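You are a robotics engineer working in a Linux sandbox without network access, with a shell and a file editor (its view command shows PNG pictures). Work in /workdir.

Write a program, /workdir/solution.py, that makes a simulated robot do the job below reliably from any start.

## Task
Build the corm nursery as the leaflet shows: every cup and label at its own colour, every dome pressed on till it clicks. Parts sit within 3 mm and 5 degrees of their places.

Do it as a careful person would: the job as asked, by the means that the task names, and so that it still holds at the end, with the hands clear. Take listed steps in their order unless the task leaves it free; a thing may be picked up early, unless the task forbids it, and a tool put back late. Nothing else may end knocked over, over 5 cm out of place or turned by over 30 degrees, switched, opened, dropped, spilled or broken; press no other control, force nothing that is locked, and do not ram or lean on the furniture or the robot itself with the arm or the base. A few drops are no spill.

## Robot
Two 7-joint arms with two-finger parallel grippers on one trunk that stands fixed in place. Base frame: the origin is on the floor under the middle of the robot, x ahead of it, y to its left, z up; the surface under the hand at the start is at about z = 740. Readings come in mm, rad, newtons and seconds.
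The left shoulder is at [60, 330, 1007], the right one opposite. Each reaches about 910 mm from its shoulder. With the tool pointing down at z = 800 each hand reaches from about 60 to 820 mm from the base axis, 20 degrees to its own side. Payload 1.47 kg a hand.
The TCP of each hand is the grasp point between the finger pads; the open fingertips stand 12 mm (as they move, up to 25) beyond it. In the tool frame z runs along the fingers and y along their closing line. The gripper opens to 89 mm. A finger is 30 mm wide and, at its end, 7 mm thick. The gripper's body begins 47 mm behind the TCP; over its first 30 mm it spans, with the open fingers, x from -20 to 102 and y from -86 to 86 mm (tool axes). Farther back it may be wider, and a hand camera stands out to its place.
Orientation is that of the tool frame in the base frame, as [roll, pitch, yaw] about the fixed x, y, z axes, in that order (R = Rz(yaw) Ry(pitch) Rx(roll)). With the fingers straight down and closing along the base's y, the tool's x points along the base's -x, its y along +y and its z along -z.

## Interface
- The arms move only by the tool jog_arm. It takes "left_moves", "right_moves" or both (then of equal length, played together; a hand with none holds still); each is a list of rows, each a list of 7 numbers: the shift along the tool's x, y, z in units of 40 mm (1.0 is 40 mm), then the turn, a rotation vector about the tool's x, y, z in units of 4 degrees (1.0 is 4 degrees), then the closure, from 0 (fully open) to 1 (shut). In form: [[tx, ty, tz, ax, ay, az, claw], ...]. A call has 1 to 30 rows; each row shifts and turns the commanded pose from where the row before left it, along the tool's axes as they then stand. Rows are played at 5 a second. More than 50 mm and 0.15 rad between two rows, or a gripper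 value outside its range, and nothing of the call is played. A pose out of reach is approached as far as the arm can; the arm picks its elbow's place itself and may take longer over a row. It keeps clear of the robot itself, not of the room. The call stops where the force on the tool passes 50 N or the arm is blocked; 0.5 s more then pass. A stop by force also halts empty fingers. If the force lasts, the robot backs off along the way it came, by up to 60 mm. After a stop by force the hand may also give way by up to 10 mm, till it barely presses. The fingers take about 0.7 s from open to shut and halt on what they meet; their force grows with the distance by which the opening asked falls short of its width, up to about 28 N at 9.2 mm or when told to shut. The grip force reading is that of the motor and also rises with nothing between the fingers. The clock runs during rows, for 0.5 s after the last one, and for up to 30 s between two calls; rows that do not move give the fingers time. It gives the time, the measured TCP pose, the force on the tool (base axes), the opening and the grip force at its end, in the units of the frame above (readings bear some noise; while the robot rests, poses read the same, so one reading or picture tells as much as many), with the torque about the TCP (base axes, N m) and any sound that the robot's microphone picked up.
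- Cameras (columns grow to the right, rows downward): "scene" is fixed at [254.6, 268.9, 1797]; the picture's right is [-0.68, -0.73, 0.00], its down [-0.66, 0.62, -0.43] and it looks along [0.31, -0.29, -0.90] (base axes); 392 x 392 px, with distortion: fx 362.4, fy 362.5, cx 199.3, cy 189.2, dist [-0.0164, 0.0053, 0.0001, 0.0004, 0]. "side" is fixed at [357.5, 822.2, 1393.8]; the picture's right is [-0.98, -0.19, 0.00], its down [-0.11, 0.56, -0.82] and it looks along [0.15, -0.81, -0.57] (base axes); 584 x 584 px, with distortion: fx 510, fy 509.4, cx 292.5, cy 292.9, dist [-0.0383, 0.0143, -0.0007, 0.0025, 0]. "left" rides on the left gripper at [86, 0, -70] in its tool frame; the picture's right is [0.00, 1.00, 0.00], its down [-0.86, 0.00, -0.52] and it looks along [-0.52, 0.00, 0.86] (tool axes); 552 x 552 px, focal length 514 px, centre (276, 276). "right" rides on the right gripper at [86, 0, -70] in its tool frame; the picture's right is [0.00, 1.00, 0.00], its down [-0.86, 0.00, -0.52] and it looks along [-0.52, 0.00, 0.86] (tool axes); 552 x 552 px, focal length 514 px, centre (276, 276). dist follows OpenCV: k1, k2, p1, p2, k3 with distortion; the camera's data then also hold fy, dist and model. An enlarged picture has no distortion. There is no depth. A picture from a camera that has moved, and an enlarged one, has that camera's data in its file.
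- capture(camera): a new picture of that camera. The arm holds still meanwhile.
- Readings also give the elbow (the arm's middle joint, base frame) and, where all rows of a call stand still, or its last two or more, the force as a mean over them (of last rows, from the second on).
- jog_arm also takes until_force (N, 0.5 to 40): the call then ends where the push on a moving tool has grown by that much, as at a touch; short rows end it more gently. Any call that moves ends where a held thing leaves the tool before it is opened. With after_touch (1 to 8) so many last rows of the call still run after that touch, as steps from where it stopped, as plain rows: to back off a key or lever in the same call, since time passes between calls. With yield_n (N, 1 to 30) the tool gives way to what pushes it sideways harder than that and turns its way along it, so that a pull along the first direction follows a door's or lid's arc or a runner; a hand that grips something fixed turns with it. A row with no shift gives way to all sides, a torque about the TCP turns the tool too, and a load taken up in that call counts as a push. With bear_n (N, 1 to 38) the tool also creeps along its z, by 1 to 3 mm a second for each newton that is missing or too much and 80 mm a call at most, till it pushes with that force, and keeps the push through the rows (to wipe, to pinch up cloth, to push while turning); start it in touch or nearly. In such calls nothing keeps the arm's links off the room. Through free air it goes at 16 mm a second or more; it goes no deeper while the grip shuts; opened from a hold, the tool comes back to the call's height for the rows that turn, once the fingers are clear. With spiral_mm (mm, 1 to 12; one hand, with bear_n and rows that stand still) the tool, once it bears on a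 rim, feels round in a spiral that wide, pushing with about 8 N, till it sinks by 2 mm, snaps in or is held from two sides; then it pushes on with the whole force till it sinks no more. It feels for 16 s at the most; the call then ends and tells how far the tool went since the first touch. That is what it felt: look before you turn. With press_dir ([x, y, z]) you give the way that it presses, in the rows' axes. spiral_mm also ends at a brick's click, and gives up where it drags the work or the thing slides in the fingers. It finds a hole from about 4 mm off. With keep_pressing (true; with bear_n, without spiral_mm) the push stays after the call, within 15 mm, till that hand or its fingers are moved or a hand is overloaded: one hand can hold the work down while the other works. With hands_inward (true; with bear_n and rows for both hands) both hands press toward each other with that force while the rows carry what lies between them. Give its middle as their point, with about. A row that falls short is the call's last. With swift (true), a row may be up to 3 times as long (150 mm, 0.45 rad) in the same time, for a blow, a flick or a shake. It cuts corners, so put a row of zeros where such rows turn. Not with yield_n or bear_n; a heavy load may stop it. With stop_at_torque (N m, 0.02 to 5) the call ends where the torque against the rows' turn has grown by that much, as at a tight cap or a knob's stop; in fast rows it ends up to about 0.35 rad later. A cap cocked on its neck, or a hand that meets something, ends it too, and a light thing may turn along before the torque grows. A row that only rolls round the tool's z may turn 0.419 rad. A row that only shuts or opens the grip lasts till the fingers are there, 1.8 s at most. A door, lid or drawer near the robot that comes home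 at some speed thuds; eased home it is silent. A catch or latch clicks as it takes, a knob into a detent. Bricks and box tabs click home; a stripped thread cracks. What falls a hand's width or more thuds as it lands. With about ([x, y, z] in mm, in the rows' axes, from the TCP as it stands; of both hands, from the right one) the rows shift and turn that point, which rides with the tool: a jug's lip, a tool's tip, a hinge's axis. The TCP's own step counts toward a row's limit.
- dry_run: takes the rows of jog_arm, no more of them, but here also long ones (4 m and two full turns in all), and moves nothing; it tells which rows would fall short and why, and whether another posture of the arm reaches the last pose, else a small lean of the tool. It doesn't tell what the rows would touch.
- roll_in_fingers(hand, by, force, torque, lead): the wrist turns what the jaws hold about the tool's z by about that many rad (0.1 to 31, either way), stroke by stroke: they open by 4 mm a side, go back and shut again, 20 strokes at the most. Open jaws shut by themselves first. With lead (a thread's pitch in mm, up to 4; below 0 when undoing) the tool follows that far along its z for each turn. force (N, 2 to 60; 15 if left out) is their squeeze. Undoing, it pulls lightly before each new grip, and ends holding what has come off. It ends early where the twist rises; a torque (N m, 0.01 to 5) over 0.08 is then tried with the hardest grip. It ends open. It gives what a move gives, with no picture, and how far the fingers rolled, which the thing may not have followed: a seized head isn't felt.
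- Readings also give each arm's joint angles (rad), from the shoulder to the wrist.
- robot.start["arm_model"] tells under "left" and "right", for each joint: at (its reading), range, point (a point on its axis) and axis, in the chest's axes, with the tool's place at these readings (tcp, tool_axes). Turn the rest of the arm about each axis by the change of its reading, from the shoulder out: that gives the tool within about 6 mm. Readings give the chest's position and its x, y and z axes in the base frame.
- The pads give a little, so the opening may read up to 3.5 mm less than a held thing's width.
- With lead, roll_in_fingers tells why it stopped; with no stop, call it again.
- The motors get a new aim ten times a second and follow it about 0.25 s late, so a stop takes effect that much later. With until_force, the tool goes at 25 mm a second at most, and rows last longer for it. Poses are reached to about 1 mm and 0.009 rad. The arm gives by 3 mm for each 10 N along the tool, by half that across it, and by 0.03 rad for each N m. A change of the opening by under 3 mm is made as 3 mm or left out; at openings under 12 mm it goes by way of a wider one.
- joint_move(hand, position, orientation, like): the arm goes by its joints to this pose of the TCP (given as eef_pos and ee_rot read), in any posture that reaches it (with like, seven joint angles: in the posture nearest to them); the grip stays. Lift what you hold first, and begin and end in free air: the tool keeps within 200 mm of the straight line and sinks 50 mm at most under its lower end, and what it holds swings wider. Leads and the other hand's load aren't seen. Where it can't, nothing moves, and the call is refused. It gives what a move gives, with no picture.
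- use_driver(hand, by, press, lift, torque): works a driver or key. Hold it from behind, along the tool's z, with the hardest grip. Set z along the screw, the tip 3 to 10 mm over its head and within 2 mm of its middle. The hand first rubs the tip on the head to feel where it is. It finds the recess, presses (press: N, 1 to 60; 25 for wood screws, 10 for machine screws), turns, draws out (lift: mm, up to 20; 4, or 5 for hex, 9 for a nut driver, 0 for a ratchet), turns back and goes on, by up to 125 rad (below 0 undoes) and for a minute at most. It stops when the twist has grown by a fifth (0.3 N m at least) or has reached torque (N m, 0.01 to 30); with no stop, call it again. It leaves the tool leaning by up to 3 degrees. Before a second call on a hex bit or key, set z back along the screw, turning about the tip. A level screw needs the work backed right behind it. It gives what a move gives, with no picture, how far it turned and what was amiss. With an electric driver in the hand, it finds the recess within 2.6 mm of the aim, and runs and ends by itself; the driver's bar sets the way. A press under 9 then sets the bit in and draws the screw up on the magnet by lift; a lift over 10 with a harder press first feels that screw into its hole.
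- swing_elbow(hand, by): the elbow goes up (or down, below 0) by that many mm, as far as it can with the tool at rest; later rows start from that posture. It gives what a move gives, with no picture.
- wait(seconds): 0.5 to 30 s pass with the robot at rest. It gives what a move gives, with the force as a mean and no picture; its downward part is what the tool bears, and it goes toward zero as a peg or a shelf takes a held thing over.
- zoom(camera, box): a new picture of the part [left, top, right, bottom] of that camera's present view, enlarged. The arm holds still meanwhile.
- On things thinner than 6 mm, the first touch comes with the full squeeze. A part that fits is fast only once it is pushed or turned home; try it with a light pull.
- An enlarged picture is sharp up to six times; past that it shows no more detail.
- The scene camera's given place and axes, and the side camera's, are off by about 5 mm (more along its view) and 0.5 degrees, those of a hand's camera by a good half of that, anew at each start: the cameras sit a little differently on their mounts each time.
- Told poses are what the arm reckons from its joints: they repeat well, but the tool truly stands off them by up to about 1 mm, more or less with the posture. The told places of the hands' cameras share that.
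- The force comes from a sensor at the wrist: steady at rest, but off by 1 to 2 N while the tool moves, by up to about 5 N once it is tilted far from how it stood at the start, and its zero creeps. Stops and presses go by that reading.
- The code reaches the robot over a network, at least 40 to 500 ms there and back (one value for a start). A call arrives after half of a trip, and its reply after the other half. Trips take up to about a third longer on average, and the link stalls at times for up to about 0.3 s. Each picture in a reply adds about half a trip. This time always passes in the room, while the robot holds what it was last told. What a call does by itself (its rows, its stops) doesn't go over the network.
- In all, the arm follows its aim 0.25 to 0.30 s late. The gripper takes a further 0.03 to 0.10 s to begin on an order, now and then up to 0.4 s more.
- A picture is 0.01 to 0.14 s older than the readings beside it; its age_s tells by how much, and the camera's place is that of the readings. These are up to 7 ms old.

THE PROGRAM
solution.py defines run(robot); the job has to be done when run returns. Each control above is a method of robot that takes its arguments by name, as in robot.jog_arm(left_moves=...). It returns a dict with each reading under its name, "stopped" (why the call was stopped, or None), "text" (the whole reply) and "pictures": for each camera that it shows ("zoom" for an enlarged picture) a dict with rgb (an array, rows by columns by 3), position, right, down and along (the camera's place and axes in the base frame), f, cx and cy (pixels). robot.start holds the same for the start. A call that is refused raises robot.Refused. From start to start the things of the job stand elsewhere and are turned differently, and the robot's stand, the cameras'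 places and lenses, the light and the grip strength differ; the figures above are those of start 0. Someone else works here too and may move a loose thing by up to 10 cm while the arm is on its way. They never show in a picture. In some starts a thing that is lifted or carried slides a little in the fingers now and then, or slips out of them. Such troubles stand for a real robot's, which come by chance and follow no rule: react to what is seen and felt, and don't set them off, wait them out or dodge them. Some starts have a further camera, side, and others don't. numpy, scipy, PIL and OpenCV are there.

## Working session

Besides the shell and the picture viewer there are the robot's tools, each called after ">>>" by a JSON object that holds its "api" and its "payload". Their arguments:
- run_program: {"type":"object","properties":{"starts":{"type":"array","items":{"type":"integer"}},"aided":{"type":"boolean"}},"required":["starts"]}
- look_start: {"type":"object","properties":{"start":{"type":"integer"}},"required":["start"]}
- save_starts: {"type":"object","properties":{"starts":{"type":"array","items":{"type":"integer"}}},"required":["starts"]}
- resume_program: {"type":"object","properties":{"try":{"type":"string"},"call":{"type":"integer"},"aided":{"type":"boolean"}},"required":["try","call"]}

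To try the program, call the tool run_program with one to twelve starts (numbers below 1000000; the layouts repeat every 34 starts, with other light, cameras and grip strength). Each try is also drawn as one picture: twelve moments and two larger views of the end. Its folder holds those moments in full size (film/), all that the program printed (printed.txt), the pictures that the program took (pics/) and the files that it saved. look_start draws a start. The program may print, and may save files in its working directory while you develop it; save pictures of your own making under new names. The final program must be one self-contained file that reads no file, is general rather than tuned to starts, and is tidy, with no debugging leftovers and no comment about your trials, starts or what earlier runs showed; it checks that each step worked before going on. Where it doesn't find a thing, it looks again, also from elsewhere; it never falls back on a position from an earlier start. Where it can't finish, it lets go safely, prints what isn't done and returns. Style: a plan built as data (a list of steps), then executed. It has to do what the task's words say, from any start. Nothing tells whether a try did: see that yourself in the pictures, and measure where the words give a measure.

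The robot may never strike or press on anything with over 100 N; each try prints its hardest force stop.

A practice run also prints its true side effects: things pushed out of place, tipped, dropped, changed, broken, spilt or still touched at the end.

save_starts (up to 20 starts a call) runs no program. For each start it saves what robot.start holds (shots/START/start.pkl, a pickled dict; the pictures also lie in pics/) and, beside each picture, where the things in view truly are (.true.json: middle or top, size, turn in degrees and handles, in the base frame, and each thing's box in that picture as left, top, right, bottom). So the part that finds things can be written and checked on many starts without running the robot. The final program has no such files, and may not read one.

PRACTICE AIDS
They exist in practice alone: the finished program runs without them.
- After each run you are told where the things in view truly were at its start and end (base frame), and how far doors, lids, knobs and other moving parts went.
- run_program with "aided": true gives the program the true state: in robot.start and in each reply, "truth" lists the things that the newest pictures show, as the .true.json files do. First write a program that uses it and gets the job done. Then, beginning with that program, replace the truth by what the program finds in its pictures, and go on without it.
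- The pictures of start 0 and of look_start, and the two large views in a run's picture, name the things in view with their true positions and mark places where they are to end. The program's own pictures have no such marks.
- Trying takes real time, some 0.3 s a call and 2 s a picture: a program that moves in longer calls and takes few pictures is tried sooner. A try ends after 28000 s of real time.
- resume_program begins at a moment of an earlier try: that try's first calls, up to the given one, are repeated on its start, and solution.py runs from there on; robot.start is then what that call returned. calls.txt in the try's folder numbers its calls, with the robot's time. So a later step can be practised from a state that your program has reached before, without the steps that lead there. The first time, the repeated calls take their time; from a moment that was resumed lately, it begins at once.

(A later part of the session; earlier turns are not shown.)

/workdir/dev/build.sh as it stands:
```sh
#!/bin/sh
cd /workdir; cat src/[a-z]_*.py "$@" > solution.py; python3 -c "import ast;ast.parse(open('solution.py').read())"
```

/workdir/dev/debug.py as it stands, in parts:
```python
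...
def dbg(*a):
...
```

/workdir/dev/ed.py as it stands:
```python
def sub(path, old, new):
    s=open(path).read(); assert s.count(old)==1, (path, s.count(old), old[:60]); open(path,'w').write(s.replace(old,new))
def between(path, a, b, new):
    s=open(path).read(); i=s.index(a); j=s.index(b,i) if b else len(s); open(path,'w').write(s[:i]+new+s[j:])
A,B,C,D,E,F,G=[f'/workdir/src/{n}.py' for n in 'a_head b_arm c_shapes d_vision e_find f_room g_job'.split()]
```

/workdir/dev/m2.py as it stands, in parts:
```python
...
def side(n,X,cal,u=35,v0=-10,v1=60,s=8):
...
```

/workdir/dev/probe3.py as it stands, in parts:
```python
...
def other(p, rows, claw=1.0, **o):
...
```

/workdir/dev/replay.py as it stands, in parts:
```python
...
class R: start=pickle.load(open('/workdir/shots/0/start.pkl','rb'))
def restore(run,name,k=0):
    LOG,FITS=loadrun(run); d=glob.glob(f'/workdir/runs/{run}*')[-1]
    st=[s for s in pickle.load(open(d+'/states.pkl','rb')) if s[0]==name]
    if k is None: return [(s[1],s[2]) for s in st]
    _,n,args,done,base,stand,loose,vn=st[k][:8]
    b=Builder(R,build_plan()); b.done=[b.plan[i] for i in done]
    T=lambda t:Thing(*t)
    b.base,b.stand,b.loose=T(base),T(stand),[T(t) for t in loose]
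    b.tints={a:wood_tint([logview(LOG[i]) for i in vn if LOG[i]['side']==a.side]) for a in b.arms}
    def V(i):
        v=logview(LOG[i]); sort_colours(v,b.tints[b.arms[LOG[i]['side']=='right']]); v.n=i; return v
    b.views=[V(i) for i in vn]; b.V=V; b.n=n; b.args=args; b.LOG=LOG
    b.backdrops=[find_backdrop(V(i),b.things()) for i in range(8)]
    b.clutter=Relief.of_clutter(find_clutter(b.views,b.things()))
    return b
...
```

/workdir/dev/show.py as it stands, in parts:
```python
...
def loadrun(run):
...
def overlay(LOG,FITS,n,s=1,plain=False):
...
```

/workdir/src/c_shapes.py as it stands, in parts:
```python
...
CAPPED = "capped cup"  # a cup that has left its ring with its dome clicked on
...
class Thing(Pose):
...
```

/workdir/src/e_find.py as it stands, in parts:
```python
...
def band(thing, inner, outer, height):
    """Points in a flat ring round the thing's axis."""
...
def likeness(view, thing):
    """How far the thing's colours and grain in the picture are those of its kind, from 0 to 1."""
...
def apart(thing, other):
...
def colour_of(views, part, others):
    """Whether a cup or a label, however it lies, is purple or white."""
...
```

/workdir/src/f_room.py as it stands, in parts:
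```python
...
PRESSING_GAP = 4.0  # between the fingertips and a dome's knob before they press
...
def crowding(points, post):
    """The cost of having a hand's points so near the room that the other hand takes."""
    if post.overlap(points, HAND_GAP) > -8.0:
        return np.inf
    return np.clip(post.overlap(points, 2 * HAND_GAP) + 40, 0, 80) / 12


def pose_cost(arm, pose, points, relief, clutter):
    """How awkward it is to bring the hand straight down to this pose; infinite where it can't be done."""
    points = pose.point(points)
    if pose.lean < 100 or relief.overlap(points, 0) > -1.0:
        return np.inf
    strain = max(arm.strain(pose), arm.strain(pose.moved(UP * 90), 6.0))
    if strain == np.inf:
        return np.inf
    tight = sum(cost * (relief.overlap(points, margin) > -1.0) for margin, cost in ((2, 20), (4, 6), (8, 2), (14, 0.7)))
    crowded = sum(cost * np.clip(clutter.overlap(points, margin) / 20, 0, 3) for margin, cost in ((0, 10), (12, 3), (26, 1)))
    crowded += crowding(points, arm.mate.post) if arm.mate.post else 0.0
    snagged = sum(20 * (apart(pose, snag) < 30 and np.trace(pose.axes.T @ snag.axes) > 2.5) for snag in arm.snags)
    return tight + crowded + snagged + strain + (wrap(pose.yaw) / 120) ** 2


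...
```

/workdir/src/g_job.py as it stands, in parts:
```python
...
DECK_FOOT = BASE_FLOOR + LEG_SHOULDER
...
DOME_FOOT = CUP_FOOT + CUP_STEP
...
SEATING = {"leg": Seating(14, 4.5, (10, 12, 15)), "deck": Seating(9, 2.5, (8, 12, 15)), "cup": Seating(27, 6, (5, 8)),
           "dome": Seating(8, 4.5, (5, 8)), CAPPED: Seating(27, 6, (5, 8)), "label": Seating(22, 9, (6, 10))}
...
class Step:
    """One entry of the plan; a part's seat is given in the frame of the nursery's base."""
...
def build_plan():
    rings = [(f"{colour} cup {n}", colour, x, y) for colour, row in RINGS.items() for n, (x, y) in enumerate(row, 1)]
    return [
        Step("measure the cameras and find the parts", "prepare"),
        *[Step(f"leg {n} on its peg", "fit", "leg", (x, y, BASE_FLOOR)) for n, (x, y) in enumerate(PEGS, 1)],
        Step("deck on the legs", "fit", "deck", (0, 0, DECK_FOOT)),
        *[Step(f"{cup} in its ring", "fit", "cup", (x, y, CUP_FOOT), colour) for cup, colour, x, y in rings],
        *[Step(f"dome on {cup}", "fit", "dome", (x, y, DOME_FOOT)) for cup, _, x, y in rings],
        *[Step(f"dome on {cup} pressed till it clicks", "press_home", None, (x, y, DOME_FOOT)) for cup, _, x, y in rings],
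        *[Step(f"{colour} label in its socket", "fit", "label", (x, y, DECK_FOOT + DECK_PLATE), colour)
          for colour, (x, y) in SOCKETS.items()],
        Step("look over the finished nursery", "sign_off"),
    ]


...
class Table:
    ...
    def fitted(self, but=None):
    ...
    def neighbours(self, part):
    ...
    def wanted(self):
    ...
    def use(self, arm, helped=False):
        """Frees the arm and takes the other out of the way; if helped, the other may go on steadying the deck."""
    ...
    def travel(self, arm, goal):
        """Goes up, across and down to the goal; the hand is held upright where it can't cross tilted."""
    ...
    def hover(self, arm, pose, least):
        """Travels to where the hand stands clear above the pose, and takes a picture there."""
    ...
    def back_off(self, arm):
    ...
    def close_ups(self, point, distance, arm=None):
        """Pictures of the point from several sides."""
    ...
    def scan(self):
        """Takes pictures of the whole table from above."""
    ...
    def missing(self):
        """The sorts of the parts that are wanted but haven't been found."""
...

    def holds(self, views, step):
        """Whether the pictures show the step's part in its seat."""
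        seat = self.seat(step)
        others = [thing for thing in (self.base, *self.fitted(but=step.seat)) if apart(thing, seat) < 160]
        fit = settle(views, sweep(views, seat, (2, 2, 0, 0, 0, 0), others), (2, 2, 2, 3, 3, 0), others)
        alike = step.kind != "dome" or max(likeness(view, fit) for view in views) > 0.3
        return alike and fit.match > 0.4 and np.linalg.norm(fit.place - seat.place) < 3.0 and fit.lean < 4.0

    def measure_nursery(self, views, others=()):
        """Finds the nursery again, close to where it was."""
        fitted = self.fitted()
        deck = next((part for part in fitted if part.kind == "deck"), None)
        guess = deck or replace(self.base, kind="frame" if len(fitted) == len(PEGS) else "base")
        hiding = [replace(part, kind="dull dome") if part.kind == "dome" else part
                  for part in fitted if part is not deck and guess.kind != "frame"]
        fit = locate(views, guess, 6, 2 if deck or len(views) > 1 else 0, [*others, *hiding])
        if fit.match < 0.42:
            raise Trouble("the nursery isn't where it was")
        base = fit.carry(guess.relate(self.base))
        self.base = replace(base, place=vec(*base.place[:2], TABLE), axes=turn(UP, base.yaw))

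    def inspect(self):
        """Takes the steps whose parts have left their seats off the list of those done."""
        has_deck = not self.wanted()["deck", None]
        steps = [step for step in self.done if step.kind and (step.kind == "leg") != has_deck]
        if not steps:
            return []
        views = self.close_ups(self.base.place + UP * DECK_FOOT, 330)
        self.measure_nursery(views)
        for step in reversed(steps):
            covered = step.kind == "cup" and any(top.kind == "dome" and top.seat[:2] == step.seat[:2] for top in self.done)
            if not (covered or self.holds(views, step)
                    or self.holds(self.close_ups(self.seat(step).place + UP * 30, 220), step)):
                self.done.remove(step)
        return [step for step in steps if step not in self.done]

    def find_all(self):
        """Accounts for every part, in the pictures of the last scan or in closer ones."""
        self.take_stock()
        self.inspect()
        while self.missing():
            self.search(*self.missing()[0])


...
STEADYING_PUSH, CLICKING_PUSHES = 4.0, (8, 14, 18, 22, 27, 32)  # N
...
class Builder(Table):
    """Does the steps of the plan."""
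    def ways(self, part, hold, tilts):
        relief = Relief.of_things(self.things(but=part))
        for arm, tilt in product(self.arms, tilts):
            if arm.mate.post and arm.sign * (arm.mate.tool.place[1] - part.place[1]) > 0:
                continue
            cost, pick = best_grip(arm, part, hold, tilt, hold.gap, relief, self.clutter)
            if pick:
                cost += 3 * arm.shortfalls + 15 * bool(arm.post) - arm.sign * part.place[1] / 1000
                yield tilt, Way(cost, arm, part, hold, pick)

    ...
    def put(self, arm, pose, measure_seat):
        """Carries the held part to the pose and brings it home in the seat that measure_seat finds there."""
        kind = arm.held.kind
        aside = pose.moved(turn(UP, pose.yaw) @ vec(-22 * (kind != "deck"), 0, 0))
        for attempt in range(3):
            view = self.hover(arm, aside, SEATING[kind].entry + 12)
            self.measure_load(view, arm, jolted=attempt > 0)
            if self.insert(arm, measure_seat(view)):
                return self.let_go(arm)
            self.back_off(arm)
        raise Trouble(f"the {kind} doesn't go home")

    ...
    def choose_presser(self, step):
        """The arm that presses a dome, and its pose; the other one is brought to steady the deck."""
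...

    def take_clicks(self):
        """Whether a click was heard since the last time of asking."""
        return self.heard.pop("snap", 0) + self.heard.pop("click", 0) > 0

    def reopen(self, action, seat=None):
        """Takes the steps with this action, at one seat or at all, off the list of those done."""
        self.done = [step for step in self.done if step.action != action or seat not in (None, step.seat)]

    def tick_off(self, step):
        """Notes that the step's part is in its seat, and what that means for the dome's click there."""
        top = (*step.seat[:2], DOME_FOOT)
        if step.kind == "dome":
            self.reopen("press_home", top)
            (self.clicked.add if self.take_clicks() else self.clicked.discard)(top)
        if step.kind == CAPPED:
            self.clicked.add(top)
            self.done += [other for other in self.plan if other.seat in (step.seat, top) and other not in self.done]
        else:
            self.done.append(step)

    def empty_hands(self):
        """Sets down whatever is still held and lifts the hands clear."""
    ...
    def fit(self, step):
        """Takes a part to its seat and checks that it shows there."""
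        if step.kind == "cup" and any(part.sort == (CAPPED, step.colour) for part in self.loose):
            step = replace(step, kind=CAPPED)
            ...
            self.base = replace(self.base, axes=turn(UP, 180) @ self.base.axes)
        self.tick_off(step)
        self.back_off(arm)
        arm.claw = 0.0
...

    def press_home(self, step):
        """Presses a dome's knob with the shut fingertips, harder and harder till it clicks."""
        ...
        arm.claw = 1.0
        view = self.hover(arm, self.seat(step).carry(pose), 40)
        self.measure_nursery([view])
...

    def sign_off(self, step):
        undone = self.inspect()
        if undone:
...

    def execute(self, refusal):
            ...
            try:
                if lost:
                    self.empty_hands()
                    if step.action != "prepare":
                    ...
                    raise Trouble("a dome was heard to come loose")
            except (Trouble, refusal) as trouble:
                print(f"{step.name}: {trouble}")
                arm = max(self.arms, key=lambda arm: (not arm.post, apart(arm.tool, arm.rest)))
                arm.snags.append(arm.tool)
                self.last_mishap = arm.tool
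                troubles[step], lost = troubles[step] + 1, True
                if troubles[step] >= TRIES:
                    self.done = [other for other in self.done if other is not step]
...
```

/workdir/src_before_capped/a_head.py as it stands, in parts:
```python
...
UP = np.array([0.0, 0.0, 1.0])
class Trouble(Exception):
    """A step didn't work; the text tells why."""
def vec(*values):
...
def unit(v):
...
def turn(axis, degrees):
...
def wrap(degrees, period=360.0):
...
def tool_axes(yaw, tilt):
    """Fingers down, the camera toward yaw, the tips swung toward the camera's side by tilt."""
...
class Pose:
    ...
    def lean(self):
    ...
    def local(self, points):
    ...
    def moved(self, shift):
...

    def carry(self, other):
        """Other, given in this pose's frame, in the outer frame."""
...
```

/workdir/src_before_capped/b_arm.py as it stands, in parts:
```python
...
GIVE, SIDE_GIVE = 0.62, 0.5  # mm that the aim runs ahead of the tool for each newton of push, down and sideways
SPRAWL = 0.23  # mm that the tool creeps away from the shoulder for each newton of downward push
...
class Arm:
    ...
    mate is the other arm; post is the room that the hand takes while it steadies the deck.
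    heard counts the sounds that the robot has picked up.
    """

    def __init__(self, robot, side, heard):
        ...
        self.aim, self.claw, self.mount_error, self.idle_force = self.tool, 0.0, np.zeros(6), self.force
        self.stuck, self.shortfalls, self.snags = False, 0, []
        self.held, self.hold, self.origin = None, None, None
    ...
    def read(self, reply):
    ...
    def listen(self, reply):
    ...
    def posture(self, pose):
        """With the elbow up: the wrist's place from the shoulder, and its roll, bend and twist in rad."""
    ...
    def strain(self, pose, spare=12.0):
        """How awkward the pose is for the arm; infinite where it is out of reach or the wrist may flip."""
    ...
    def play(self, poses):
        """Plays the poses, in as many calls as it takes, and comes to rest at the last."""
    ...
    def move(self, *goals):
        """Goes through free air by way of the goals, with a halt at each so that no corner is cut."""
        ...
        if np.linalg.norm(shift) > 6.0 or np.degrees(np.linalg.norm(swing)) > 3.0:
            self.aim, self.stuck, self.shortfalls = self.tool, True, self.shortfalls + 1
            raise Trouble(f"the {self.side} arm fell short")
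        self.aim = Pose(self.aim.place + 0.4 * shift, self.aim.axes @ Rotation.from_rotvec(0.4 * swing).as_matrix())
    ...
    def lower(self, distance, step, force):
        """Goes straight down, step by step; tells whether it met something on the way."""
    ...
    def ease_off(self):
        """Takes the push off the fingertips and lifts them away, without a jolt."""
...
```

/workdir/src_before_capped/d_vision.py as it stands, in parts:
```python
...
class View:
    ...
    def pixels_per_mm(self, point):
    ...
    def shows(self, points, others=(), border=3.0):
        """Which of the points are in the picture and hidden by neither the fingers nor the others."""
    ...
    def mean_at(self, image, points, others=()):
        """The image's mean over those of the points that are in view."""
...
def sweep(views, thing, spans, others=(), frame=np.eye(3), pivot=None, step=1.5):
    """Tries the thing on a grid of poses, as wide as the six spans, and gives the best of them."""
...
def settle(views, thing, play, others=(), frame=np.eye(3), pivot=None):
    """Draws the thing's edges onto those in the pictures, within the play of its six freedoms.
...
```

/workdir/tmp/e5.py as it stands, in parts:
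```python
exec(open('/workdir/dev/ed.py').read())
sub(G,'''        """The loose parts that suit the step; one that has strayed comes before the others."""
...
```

View /workdir/tmp/a.png

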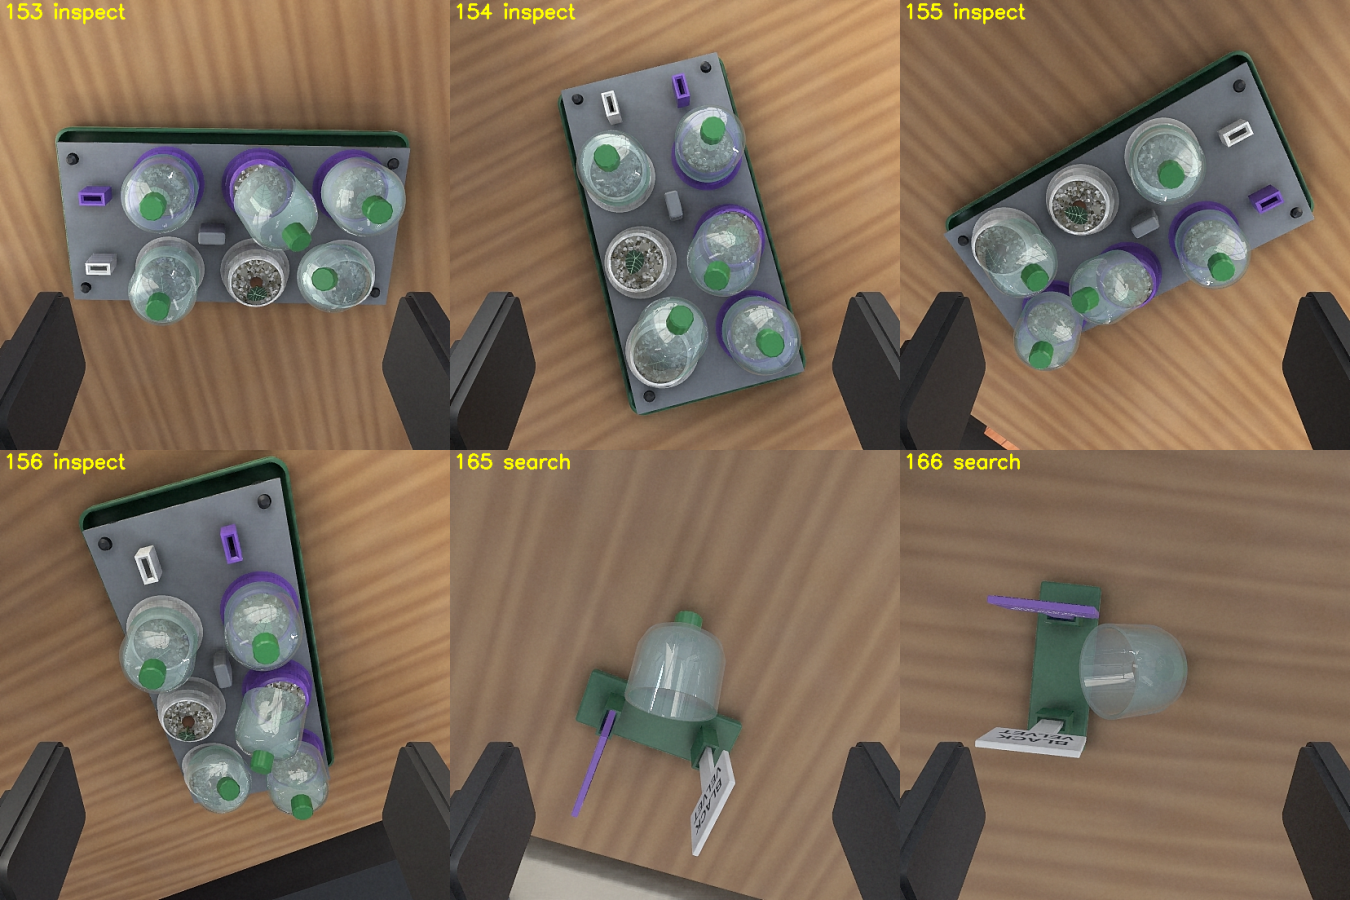

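```bash
cd /workdir; cat dev/probe3.py; ls dev; cat dev/offline.py | head -40; python3 - <<'E'
exec(open('/workdir/dev/replay.py').read())
b=Builder(R,build_plan()); l,r=b.arms
print(l.wrist_back,l.wrist_aside,l.upper,l.fore,l.shoulder)
for arm,p,y,t in ((l,(328.5,-26.3,922.9),43,69),(l,(296.8,-83.8,870.2),25,50.3),(r,(400.5,278.5,901.8),7,48.8),(l,(232.9,-82.7,826.9),-62,10.1),(l,(320,-100,900),0,0),(l,(330,-200,880),0,14),(l,(400,-200,850),0,26),(l,(413,50,1154),0,21)):
    pose=Pose(vec(*p),tool_axes(y,t)); w=arm.posture(pose)[0]+arm.shoulder
    print(p,w.round(), np.linalg.norm(w-arm.mate.shoulder).round(), arm.strain(pose))
E
grep -h "would meet" runs/0[34]*/dbg.txt | grep -o "the arm would meet [a-z ']*" | sort | uniq -c
```

```text
import numpy as np
from scipy.spatial.transform import Rotation
class Bang(Exception): pass
class P:
    def __init__(s, robot, side='right'):
        s.robot = robot; s.claw = 1.0; s.r = robot.start; s.events = 0; s.side = side; s.tag = ''; s.last = None; s.big = 0; s.each = False
    @property
    def F(s): return np.array(s.r[s.side + '_force'])
    @property
    def X(s): return np.array(s.r[s.side + '_eef_pos'])
    @property
    def R(s): return Rotation.from_euler('xyz', s.r[s.side + '_ee_rot']).as_matrix()
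    def say(s, tag):
        r = s.r; h = [l for l in r['text'].splitlines() if l.startswith('heard')]
        print(tag, r['t'], 'R', r['right_eef_pos'], r['right_force'], r['right_torque'], r['right_opening'], 'L', r['left_force'], h or '', (r.get('stopped') or '')[:30])
    def go(s, tag, rows, say=False, **o):
        R = s.R
        if 'bear_n' in o: o['press_dir'] = (np.array([0, 0, -1.0]) @ R).tolist()
        r = s.r = s.robot.jog_arm(**{s.side + '_moves': [[*(np.array(d, float) @ R / 40).tolist(), 0, 0, 0, s.claw] for d in rows]}, **o)
        h = [l for l in r['text'].splitlines() if l.startswith('heard')]
        if h or say or r.get('stopped') and 'until_force' not in o: s.say(s.tag + ' ' + tag)
        if s.each: s.check(tag)
        if any('pop' in x or 'thud' in x for x in h): s.events += 1
        return r
    def z(s, tag, zs, say=False, **o): return s.go(tag, [(0, 0, z) for z in zs], say, **o)
    def check(s, tag=''):
        r = s.robot.capture(camera='scene')
        h = [l for l in r['text'].splitlines() if l.startswith('heard')]
        now = [(t['name'], np.array(t['centre'], float), t['yaw']) for t in r['truth'] if 'corm' in t['name'] or 'dome' in t['name']]
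        if s.last:
            moved = []
            for name, c, yaw in now:
                old = min((o for o in s.last if o[0] == name), key=lambda o: np.linalg.norm(o[1] - c), default=None)
                if old is None: continue
                dy = (yaw - old[2] + 180) % 360 - 180
                if np.linalg.norm(c - old[1]) > 3 or abs(dy) > 2.5:
                    moved.append((name[:6], c.round().astype(int).tolist(), round(float(np.linalg.norm(c - old[1]))), round(dy)))
                    s.big += np.linalg.norm(c - old[1]) > 8
            if moved or h: print(s.tag, tag, s.r['t'], 'MOVED', moved, h); s.events += 1
        s.last = now
def run(robot):
    p = P(robot)
    try: test(p)
    except Bang: pass
    print('end', p.r['t'], 'events', p.events)
def cups(p, tag):
    r = p.robot.capture(camera='scene')
    c = sorted([t for t in r['truth'] if 'corm' in t['name'] or 'cup deck' in t['name']], key=lambda t: (t['name'], round(t['centre'][1] / 35)))
    print(tag, p.r['t'], ' | '.join(f"{t['centre'][2]-789:.1f} {t['tilt']:.0f} {t['yaw']:.0f}" for t in c), 'L', p.r['left_force'], 'R', p.r['right_force'], [l for l in r['text'].splitlines() if l.startswith('heard')] or '')
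    return c
def dancing(p, tag, say=False):
    r = p.robot.capture(camera='scene')
    c = sorted([t for t in r['truth'] if 'corm' in t['name']], key=lambda t: (t['name'], round(t['centre'][1] / 35)))
    now = np.array([(t['centre'][2], t['tilt'], t['yaw']) for t in c], float)
    old, p.prev = getattr(p, 'prev', now), now
    d = np.abs(now - old) if now.shape == old.shape else np.full((1, 3), 99)
    d[:, 2] = np.minimum(d[:, 2], 360 - d[:, 2])
    hit = (d > (1.5, 2.5, 2.5)).any(1).sum()
    if hit or say: print(p.tag, tag, p.r['t'], 'DANCE' if hit else '', ' | '.join(f'{a-789:.0f} {b:.0f} {c:.0f}' for a, b, c in now), 'L', p.r['left_force'], 'R', p.r['right_force'])
    return hit
def other(p, rows, claw=1.0, **o):
    side, c = p.side, p.claw
    p.side, p.claw = 'left' if side == 'right' else 'right', claw
    p.go('other', rows, **o)
    p.side, p.claw = side, c
after.sh
build.sh
debug.py
drops.py
ed.py
edge0.py
grid.py
lib0.py
m1.py
m2.py
mkresume.py
offline.py
post.py
probe2.py
probe3.py
probe_head.py
reach.py
replay.py
sheet.py
show.py
stats.py
t1.py
t10.py
t11.py
t12.py
t13.py
t14.py
t15.py
t16.py
t17.py
t18.py
t19.py
t2.py
t20.py
t21.py
t22.py
t23.py
t24.py
t25.py
t26.py
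t27.py
t28.py
t29.py
t3.py
t30.py
t31.py
t4.py
t5.py
t6.py
t7.py
t8.py
t9.py
t_survey.py
tmp_resume.py
toss.py
import sys,glob,json,re,pickle,time
sys.path.insert(0,'/workdir/dev')
src=''.join(open(f).read() for f in sorted(glob.glob('/workdir/src/[a-z]_*.py')))
exec(compile(src,'sol','exec'))
from sheet import sheet
np.set_printoptions(precision=2,suppress=True,linewidth=200)
def load(png):
    p={k:(np.array(v) if isinstance(v,list) else v) for k,v in json.load(open(png[:-4]+'.json')).items()}
    p['rgb']=cv2.imread(png)[...,::-1].copy(); return p
def mkview(p,err=np.zeros(6),opening=89.):
    t=Pose(vec(*p['position']),np.array([p['right'],p['down'],p['along']]).T).carry(CAMERA.inverse())
    v=View(p,Fingers(t.place,t.axes,opening=opening),err); v.picture=p; return v
def draw(im,view,thing,others=(),col=(0,255,255),s=1,text=None):
    l,n=view.outline(thing,others)
    for u,v in view.project(thing.point(l))*s:
        im[int(v),int(u)]=col
        if s>1: im[int(v)-1:int(v)+1,int(u)-1:int(u)+1]=col
    if text is not None:
        u,v=view.project(thing.place)*s; cv2.putText(im,text,(int(u)+10,int(v)-10),0,0.4,col,1)
def logview(e,err=None):
    v=View(e['picture'],Fingers(*e['tool'],opening=e['opening']),e.get('err',np.zeros(6)) if err is None else err); v.picture=e['picture']; return v
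246.79468 75.99272724433838 297.6984212252393 351.19404892452263 [  60.   330.1 1007.1]
(328.5, -26.3, 922.9) [ 143. -134. 1067.] 221.0 2.759831195679719
(296.8, -83.8, 870.2) [ 133. -101. 1069.] 248.0 2.3497511395885207
(400.5, 278.5, 901.8) [ 236.  184. 1077.] 239.0 1.5135639832064953
(232.9, -82.7, 826.9) [ 186.   26. 1057.] 380.0 0.572682196138812
(320, -100, 900) [ 281.  -35. 1147.] 394.0 0.17788568875939167
(330, -200, 880) [ 254. -126. 1115.] 301.0 0.3275006752527836
(400, -200, 850) [ 288. -124. 1070.] 313.0 0.564162265553424
(413, 50, 1154) [ 277.  107. 1366.] 606.0 0.09413849440325986
     42 the arm would meet the other arm
```

```bash
cd /workdir; for f in $(grep -l "heard: .*pop" runs/0[34]*/dbg.txt); do echo $f $(grep -o "heard: [a-z, ]*" $f | sed 's/heard: //' | tr '\n' '|'); done | cut -c1-250; grep -h -o "heard: [a-z, ]*" runs/0[34]*/dbg.txt | tr -d ',' | tr ' ' '\n' | sort | uniq -c; grep -n "heard\|^press_home\|!!" runs/046_start40/dbg.txt | sed 's/ off \[[^]]*\]//' | cut -c1-150 | tail -42
```

```text
runs/032_start82/dbg.txt snap|snap|pop|snap|snap|snap|pop|snap, pop|thud|
runs/046_start35/dbg.txt snap|snap|snap|snap|snap|snap|pop, thud|pop, pop|
runs/046_start40/dbg.txt snap|snap|snap|snap|snap|snap|pop|snap|pop|pop, thud|snap|snap|
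runs/046_start54/dbg.txt snap|snap|snap|snap|snap|snap|pop|snap|
runs/046_start71/dbg.txt snap|snap|snap|snap|snap|snap|pop|
    181 heard:
     11 pop
    169 snap
      5 thud
413:press_home ['dome on white cup 1 pressed till it clicks']
429:    t856 6r  (566.4 155.3 873.4 yaw -0.0 lean 1.2) F [0.5, -0.3, 18.1] op 0.0 ['heard: snap'][0.3 0.3 -0.0 1.9 0.0 0.9 0.3]
435:press_home ['dome on white cup 2 pressed till it clicks']
446:    t885 6r  (565.6 87.0 873.4 yaw 0.4 lean 0.9) F [0.5, -0.8, 19.4] op 0.0 ['heard: snap'][0.4 0.4 0.0 1.8 -0.0 0.9 0.5]
452:press_home ['dome on white cup 3 pressed till it clicks']
463:    t914 7r  (566.1 16.9 873.1 yaw -9.6 lean 1.3) F [0.6, -0.6, 19.4] op 0.0 ['heard: snap'][0.5 0.5 0.1 1.7 -0.0 1.0 0.4]
469:press_home ['dome on purple cup 1 pressed till it clicks']
480:    t943 7r  (639.8 157.6 873.4 yaw 0.0 lean 1.0) F [0.8, -0.2, 19.0] op 0.0 ['heard: snap'][0.3 0.5 0.0 1.6 -0.0 1.0 0.3]
486:press_home ['dome on purple cup 2 pressed till it clicks']
497:    t971 6r  (639.6 87.1 873.3 yaw 0.5 lean 1.2) F [0.1, -0.9, 19.6] op 0.0 ['heard: snap'][0.4 0.6 0.0 1.5 -0.0 1.0 0.4]
504:press_home ['dome on purple cup 3 pressed till it clicks']
515:    t1000 7r  (637.8 17.4 873.2 yaw -10.2 lean 1.3) F [2.1, -1.4, 18.8] op 0.0 ['heard: snap'][0.4 0.7 0.1 1.3 -0.1 1.1 0.3]
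639:!! pick: the hand met something on its way to the capped cup
696:!! set_down: the capped cup had to be laid down another way round
780:    t1766 10r bear5 (641.2 87.0 862.3 yaw -0.4 lean 0.1) F [0.6, 1.1, 4.3] op 16.0 ['heard: pop'][0.3 0.6 0.1 1.4 -0.1 1.1 0.4]
917:press_home ['dome on white cup 1 pressed till it clicks']
934:    t2167 6r  (565.7 156.9 873.2 yaw -0.0 lean 1.0) F [0.9, 0.7, 20.9] op 0.0 ['heard: snap'][0.3 0.3 -0.0 1.9 0.0 0.9 0.3]
940:press_home ['dome on white cup 3 pressed till it clicks']
945:!! press_home: the dome doesn't show on its cup
1037:    t2484 3r  (636.7 88.6 820.4 yaw 40.8 lean 13.8) F [1.2, -0.9, 2.9] op 50.0 ['heard: pop'][0.1 0.9 0.4 1.1 -0.2 1.4 1.2]
1039:    t2490 16r  (548.0 54.1 916.6 yaw 60.4 lean 40.6) F [1.4, 1.1, 0.5] op 49.6 ['heard: pop, thud'][0.6 0.6 0.2 1.5 -0.8 1.5 2.1]
1320:press_home ['dome on white cup 1 pressed till it clicks']
1325:!! press_home: the dome doesn't show on its cup
1358:press_home ['dome on white cup 1 pressed till it clicks']
1386:press_home ['dome on white cup 2 pressed till it clicks']
1407:press_home ['dome on white cup 3 pressed till it clicks']
1429:press_home ['dome on purple cup 1 pressed till it clicks']
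1440:    t3473 7r  (638.7 157.6 873.3 yaw -0.0 lean 1.2) F [2.1, 0.6, 19.3] op 0.0 ['heard: snap'][0.3 0.5 0.0 1.6 -0.0 1.0 0.3]
1447:press_home ['dome on purple cup 3 pressed till it clicks']
1458:    t3501 6r  (637.1 17.8 873.3 yaw -0.1 lean 1.5) F [4.3, -0.8, 18.3] op 0.0 ['heard: snap'][0.5 0.7 0.1 1.3 -0.0 1.1 0.5]
1476:!! put: test drop
1561:!! put: test drop
1622:!! set_down: the label had to be laid down another way round
1673:!! pick: the fingers didn't close on the label
1731:!! set_down: the label had to be laid down another way round
1789:!! set_down: the label had to be laid down another way round
```

```bash
cd /workdir; grep -n -B6 -A1 "!! press_home" runs/046_start51/dbg.txt | cut -c1-170; python3 - <<'E'
exec(open('/workdir/dev/replay.py').read())
import re
t=open(glob.glob('/workdir/runs/046_start51')[0]+'/dbg.txt').read()
n=int(re.findall(r'fit v(\d+) dome[^\n]*\n    DOES NOT HOLD',t)[0]); print(n)
b=restore('046_start51','search',0); v=b.V(n)
LOG,FITS=loadrun('046_start51')
f=[Thing(p,a,k) for m,k,p,a,*_ in FITS if m==n and k=='dome'][0]
knob=band(f,1,5.5,55); grain = np.abs(v.grey - cv2.GaussianBlur(v.grey, (0, 0), 2.5 * v.pixels_per_mm(f.place)))
print(v.shows(knob).mean(), v.mean_at(v.shades,knob), v.mean_at(grain,knob), likeness(v,f))
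cv2.imwrite('/workdir/tmp/a.png',overlay(LOG,FITS,n))
E
```

```text
499-    t942 lean 1.0 (579.2 70.6 873.3 yaw -2.4 lean 0.1) push [-0.1  0.   2.4]
500-press_home ['dome on purple cup 3 pressed till it clicks']
501-  look 76 left (580.3 9.7 918.8 yaw 67.8 lean 7.9) q[0.7 0.5 -0.1 1.4 -0.1 1.2 1.8]
502-    fit v76 deck (543.5 92.6 777.0 yaw -92.5 lean 0.0) d [0.2 0.2 0. ] r [-0.  -0.  -0.2] m 0.98
503-    fit v76 dome (576.0 1.2 794.5 yaw -92.5 lean 0.8) d [0.1 0.1 0.5] r [ 0.7 -0.5  0. ] m 0.71
504-    DOES NOT HOLD
505:!! press_home: the dome doesn't show on its cup
506-empty_hands 
76
0.0 [0. 0. 0. 0.] 0.0 0.0
```

View /workdir/tmp/a.png

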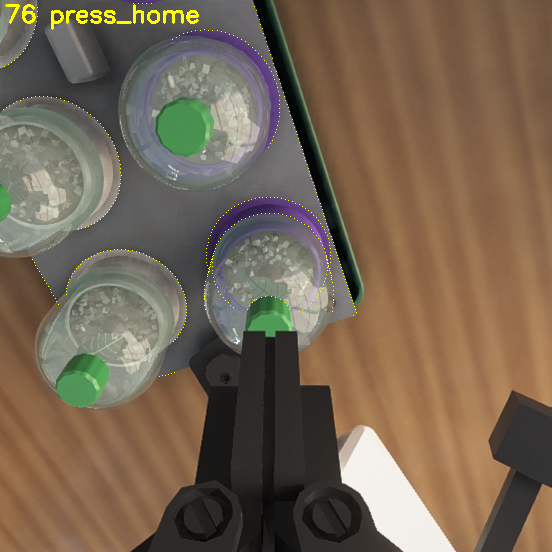

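```bash
cd /workdir; cp -r src src_before_adopt; python3 - <<'E'
exec(open('dev/ed.py').read())
# --- arm: keep the wrist off the other shoulder; remember goals that fell short
sub(B,'''            return np.inf
        if roll > (1.4''','''            return np.inf
        if np.linalg.norm(self.shoulder + wrist - self.mate.shoulder) < 275:
            return np.inf
        if roll > (1.4''')
sub(B,'''            self.aim, self.stuck, self.shortfalls = self.tool, True, self.shortfalls + 1
''','''            self.aim, self.stuck = self.tool, True
            self.shortfalls.append(poses[-1])
''')
sub(B,'self.stuck, self.shortfalls, self.snags = False, 0, []','self.stuck, self.shortfalls, self.snags = False, [], []')
sub(B,'''    heard counts the sounds that the robot has picked up.
''','''    heard counts the sounds that the robot has picked up.
    shortfalls are poses that the arm didn't reach, snags those at which a step went wrong.
''')
sub(F,'''    snagged = sum(20 * (apart(pose, snag) < 30 and np.trace(pose.axes.T @ snag.axes) > 2.5) for snag in arm.snags)
''','''    snagged = sum(20 * (apart(pose, bad) < reach and np.trace(pose.axes.T @ bad.axes) > 2.5)
                  for poses, reach in ((arm.snags, 30), (arm.shortfalls, 120)) for bad in poses)
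''')
sub(G,'3 * arm.shortfalls','3 * len(arm.shortfalls)')
sub(A,'''    def carry(self, other):''','''    def drawn_back(self, distance):
        """A tool's pose, moved level and away from its camera's side."""
        return self.moved(turn(UP, self.yaw) @ vec(-distance, 0, 0))

    def carry(self, other):''')
sub(G,'''        aside = pose.moved(turn(UP, pose.yaw) @ vec(-22 * (kind != "deck"), 0, 0))
        for attempt in range(3):
            view = self.hover(arm, aside, SEATING[kind].entry + 12)
''','''        for attempt in range(3):
            view = self.hover(arm, pose.drawn_back(22 * (kind != "deck")), SEATING[kind].entry + 12)
''')
# --- plan
sub(G,'''(x, y, DOME_FOOT)) for cup, _, x, y in rings],
        *[Step(f"{colour} label''','''(x, y, DOME_FOOT)) for cup, _, x, y in rings],
        Step("no dome loose", "press_loose"),
        *[Step(f"{colour} label''')
# --- holds / inspect
between(G,'    def holds(self, views, step):','    def measure_nursery(','''    def seated(self, views, step):
        """The step's part as it best fits the pictures of its seat."""
        seat = self.seat(step)
        others = [thing for thing in (self.base, *self.fitted(but=step.seat)) if apart(thing, seat) < 160]
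        return settle(views, sweep(views, seat, (2, 2, 0, 0, 0, 0), others), (2, 2, 2, 3, 3, 0), others)

    def holds(self, views, step):
        """Whether the pictures show the step's part in its seat."""
        fit = self.seated(views, step)
        alike = step.kind != "dome" or max(likeness(view, fit) for view in views) > 0.3
        return alike and fit.match > 0.4 and np.linalg.norm(fit.place - self.seat(step).place) < 3.0 and fit.lean < 4.0

''')
between(G,'    def inspect(self):','    def find_all(','''    def adopt(self, views):
        """Ticks off the cups, domes and labels that are missed on the table, but have come to rest in their seats."""
        for step in self.plan:
            if step.kind in ("cup", "dome", "label") and step not in self.done and (step.kind, step.colour) in self.missing():
                seat, forms = self.seat(step), (CAPPED, "cup") if step.kind == "cup" else (step.kind,)
                if (any(self.holds(views, replace(step, kind=form)) for form in forms)
                        and step.colour in (None, colour_of(views, seat, self.neighbours(seat)))):
                    self.done.append(step)

    def inspect(self):
        """Squares the list of the steps done with what sits in the seats, and gives those that have come undone."""
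        has_deck = not self.wanted()["deck", None]
        steps = [step for step in self.done if step.kind and (step.kind == "leg") != has_deck]
        if not steps:
            return []
        views = self.close_ups(self.base.place + UP * DECK_FOOT, 330)
        self.measure_nursery(views)
        for step in sorted(steps, key=self.plan.index, reverse=True):
            covered = step.kind == "cup" and any(top.kind == "dome" and top.seat[:2] == step.seat[:2] for top in self.done)
            if not (covered or self.holds(views, step)
                    or self.holds(self.close_ups(self.seat(step).place + UP * 30, 220), step)):
                self.done.remove(step)
        if has_deck:
            self.adopt(views)
        return [step for step in steps if step not in self.done]

''')
# --- clicks
between(G,'    def take_clicks(self):','    def reopen(','')
sub(G,'''    def tick_off(self, step):
        """Notes that the step's part is in its seat, and what that means for the dome's click there."""''','''    def tick_off(self, step, clicked):
        """Notes that the step's part is in its seat, and what that means for the dome's click there."""''')
sub(G,'(self.clicked.add if self.take_clicks() else self.clicked.discard)(top)','(self.clicked.add if clicked else self.clicked.discard)(top)')
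sub(G,'''        self.take_clicks()
        part = self.put(''','''        clicks = self.heard["snap"]
        part = self.put(''')
sub(G,'        self.tick_off(step)\n','        self.tick_off(step, self.heard["snap"] > clicks)\n')
between(G,'        view = self.hover(arm, self.seat(step).carry(pose), 40)','    def sign_off(','''        view = self.hover(arm, self.seat(step).carry(pose).drawn_back(5 + 1.2 * (180 - pose.lean)), 40)
        self.measure_nursery([view])
        if not self.holds([view], replace(step, kind="dome")):
            raise Trouble("the dome doesn't show on its cup")
        pose, clicks = self.seat(step).carry(pose), self.heard["snap"]
        arm.move(pose.moved(UP * (arm.aim.place[2] - pose.place[2])), pose.moved(UP * 4))
        touched = arm.lower(PRESSING_GAP + 12, 1.0, 3.0) and arm.tool.place[2] < pose.place[2] + 1.0
        for push in CLICKING_PUSHES if touched else ():
            arm.lean(push)
            if self.heard["snap"] > clicks:
                self.clicked.add(step.seat)
                break
        arm.ease_off()
        self.back_off(arm)
        if not touched or step.seat not in self.clicked:
            self.reopen("fit", step.seat)
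            raise Trouble("the dome didn't click")

    def press_loose(self, step):
        """Presses the domes again, the highest first, as long as one that was heard to pop hasn't clicked anew."""
        presses = [other for other in self.plan if other.action == "press_home"]

        def all_fast():
            return self.heard["snap"] - self.heard["pop"] >= len(presses)

        if all_fast():
            return
        views = self.close_ups(self.base.place + UP * DECK_FOOT, 330)
        for press in sorted(presses, key=lambda press: -self.seated(views, replace(press, kind="dome")).place[2]):
            if not all_fast():
                self.press_home(press)

''')
between(G,'            try:\n                if lost:','            except (Trouble, refusal) as trouble:\n                print(f"{step.name}','''            pops = self.heard["pop"]
            try:
                if lost:
                    self.empty_hands()
                    if step.action != "prepare":
                        self.scan()
                        self.find_all()
                    lost = False
                else:
                    getattr(self, step.action)(step)
                    self.done += [step] * (step not in self.done)
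                if self.heard["pop"] > pops:
                    raise Trouble("a dome was heard to come loose")
''')
sub(G,'''                self.last_mishap = arm.tool
''','''                self.last_mishap = arm.tool
                self.reopen("press_loose")
''')
E
grep -n "take_clicks\|heard" src/g_job.py; cat > /tmp/t.py <<'E'
exec(open('/workdir/dev/replay.py').read())
# adoption on logged inspections: every seat, every form
import re
for run,k in (('046_start35',0),('046_start71',2),('046_start44',0),('046_start51',0),('046_start54',0)):
    b=restore(run,'search',k); ns=[i for i in range(b.n) if b.LOG[i]['stage']=='inspect' and i>b.views[-1].n][:4]
    views=[b.V(i) for i in ns]
    print(run, ns, b.missing())
    for step in b.plan:
        if step.kind in ('cup','dome','label') and step not in b.done:
            forms=(CAPPED,'cup') if step.kind=='cup' else (step.kind,)
            print('   ',step.name,[(f,round(b.seated(views,replace(step,kind=f)).match,2),bool(b.holds(views,replace(step,kind=f)))) for f in forms], step.colour and colour_of(views,b.seat(step),b.neighbours(b.seat(step))))
    n=len(b.done); b.adopt(views); print('  adopted',[s.name for s in b.done[n:]])
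E
sed -i 's/b.done=\[b.plan\[i\] for i in done\]/b.done=[b.plan[i+(i>=24 and int(os.path.basename(d)[:3])<=46)] for i in done]/; 1i import os' dev/replay.py; python3 /tmp/t.py
```

```text
59:        self.plan, self.done, self.heard, self.clicked = plan, [], Counter(), set()
60:        self.arms = [Arm(robot, side, self.heard) for side in ("left", "right")]
690:        clicks = self.heard["snap"]
694:        self.tick_off(step, self.heard["snap"] > clicks)
710:        pose, clicks = self.seat(step).carry(pose), self.heard["snap"]
715:            if self.heard["snap"] > clicks:
725:        """Presses the domes again, the highest first, as long as one that was heard to pop hasn't clicked anew."""
729:            return self.heard["snap"] - self.heard["pop"] >= len(presses)
748:            pops = self.heard["pop"]
759:                if self.heard["pop"] > pops:
760:                    raise Trouble("a dome was heard to come loose")
046_start35 [97, 98, 99, 100] [('cup', 'purple'), ('dome', None)]
    purple cup 1 in its ring [('capped cup', 0.23, False), ('cup', 0.26, False)] purple
    dome on purple cup 1 [('dome', 0.18, False)] None
    white label in its socket [('label', 0.1, False)] white
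    purple label in its socket [('label', 0.14, False)] purple
  adopted []
046_start71 [117, 118, 119, 120] [('cup', 'purple'), ('dome', None)]
    purple cup 2 in its ring [('capped cup', 0.89, True), ('cup', 0.45, True)] purple
    dome on purple cup 2 [('dome', 0.76, True)] None
    white label in its socket [('label', 0.23, False)] white
    purple label in its socket [('label', 0.11, False)] purple
  adopted ['purple cup 2 in its ring', 'dome on purple cup 2']
046_start44 [86, 87, 88, 89] [('cup', 'white'), ('dome', None)]
    white cup 1 in its ring [('capped cup', 0.68, True), ('cup', 0.71, True)] white
    dome on white cup 1 [('dome', 0.65, True)] None
    white label in its socket [('label', 0.12, False)] white
    purple label in its socket [('label', 0.09, False)] purple
  adopted ['white cup 1 in its ring', 'dome on white cup 1']
046_start51 [99, 100, 101, 102] [('cup', 'white'), ('dome', None)]
    white cup 3 in its ring [('capped cup', 0.25, False), ('cup', 0.23, False)] white
    dome on white cup 3 [('dome', 0.24, False)] None
    white label in its socket [('label', 0.25, False)] white
    purple label in its socket [('label', 0.16, False)] purple
  adopted []
046_start54 [99, 100, 101, 102] [('cup', 'purple'), ('dome', None)]
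    purple cup 2 in its ring [('capped cup', 0.25, False), ('cup', 0.27, False)] purple
    dome on purple cup 2 [('dome', 0.21, False)] None
    white label in its socket [('label', 0.16, False)] white
    purple label in its socket [('label', 0.16, False)] purple
  adopted []
```

```bash
cd /workdir; cat > dev/exp.py <<'E'

# ---- experiment: press / release cycles on domes that have clicked
TRIES = 40
_plan = build_plan
def build_plan(): return [s for s in _plan() if s.kind != 'label']
EXP = dict(n=0, last=None, poses={}, stats=Counter())
def moved_things(b):
    r = b.arms[0].robot.capture(camera='scene'); b.arms[0].listen(r)
    now = [(t['name'], np.array(t['centre'], float), t['yaw']) for t in r['truth'] if 'corm' in t['name'] or 'dome' in t['name']]
    last, EXP['last'], out = EXP['last'], now, []
    for name, c, yaw in now if last else ():
        old = min((o for o in last if o[0] == name), key=lambda o: np.linalg.norm(o[1] - c), default=None)
        if old is None or (np.linalg.norm(c - old[1]) > 30 and len(now) != len(last)): continue
        if np.linalg.norm(c - old[1]) > 3 or abs(wrap(yaw - old[2])) > 2.5:
            out.append((name[:6], b.base.local(c).round().astype(int).tolist(), round(float(np.linalg.norm(c - old[1]))), round(wrap(yaw - old[2]))))
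    return out
def quick(arm):
    outward = unit((arm.tool.place - arm.shoulder) * (1, 1, 0))
    first = arm.aim.moved(arm.push[2] * (GIVE * UP + SPRAWL * outward) + SIDE_GIVE * arm.push * (1, 1, 0))
    arm.play([first.moved(UP * 2), first.moved(UP * 22)])
def release(arm, mode):
    if mode == 0: arm.ease_off()
    if mode == 1: quick(arm)
    if mode == 2: arm.lean(7.0); quick(arm)
_sign_off = Builder.sign_off
def sign_off(self, step):
    presses = [s for s in self.plan if s.action == 'press_home']
    EXP['last'] = None; moved_things(self)
    while EXP['n'] < 54 and self.arms[0].reply['t'] < 3600 and self.arms[1].reply['t'] < 3600:
        n = EXP['n']; EXP['n'] += 1
        s, mode = presses[n % 6], (n + n // 6) % 3
        arm, pose = self.choose_presser(s); self.use(arm, helped=True); arm.claw = 1.0
        pose = self.seat(s).carry(pose)
        dbg('CYCLE', n, 'dome', n % 6, 'mode', mode)
        self.travel(arm, pose.moved(UP * 4))
        arm.lower(PRESSING_GAP + 12, 1.0, 3.0)
        for push in (8, 18): arm.lean(push)
        a = moved_things(self)
        release(arm, mode); arm.play([arm.aim] * 4)
        c = moved_things(self)
        self.back_off(arm)
        EXP['stats'][f'n{mode}'] += 1
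        if a: EXP['stats']['touch'] += 1
        elif c: EXP['stats'][f'e{mode}'] += 1
        if a or c:
            dbg('EVENT', n, 'dome', n % 6, 'mode', mode, 'touch', a, 'release', c)
            arm.play([arm.aim] * 15); d = moved_things(self); dbg('   later', d)
            if any(m[2] > 3 for m in a + c + d): raise Trouble('thrown')
    dbg('STATS', sorted(EXP['stats'].items()))
    _sign_off(self, step)
Builder.sign_off = sign_off
_print = print
def print(*a, **k):
    if k: _print(*a, **k)
    elif 'thrown' not in str(a): _print(str(a[0])[:90])
E
dev/build.sh dev/debug.py dev/exp.py
```

```text
(no output)
```

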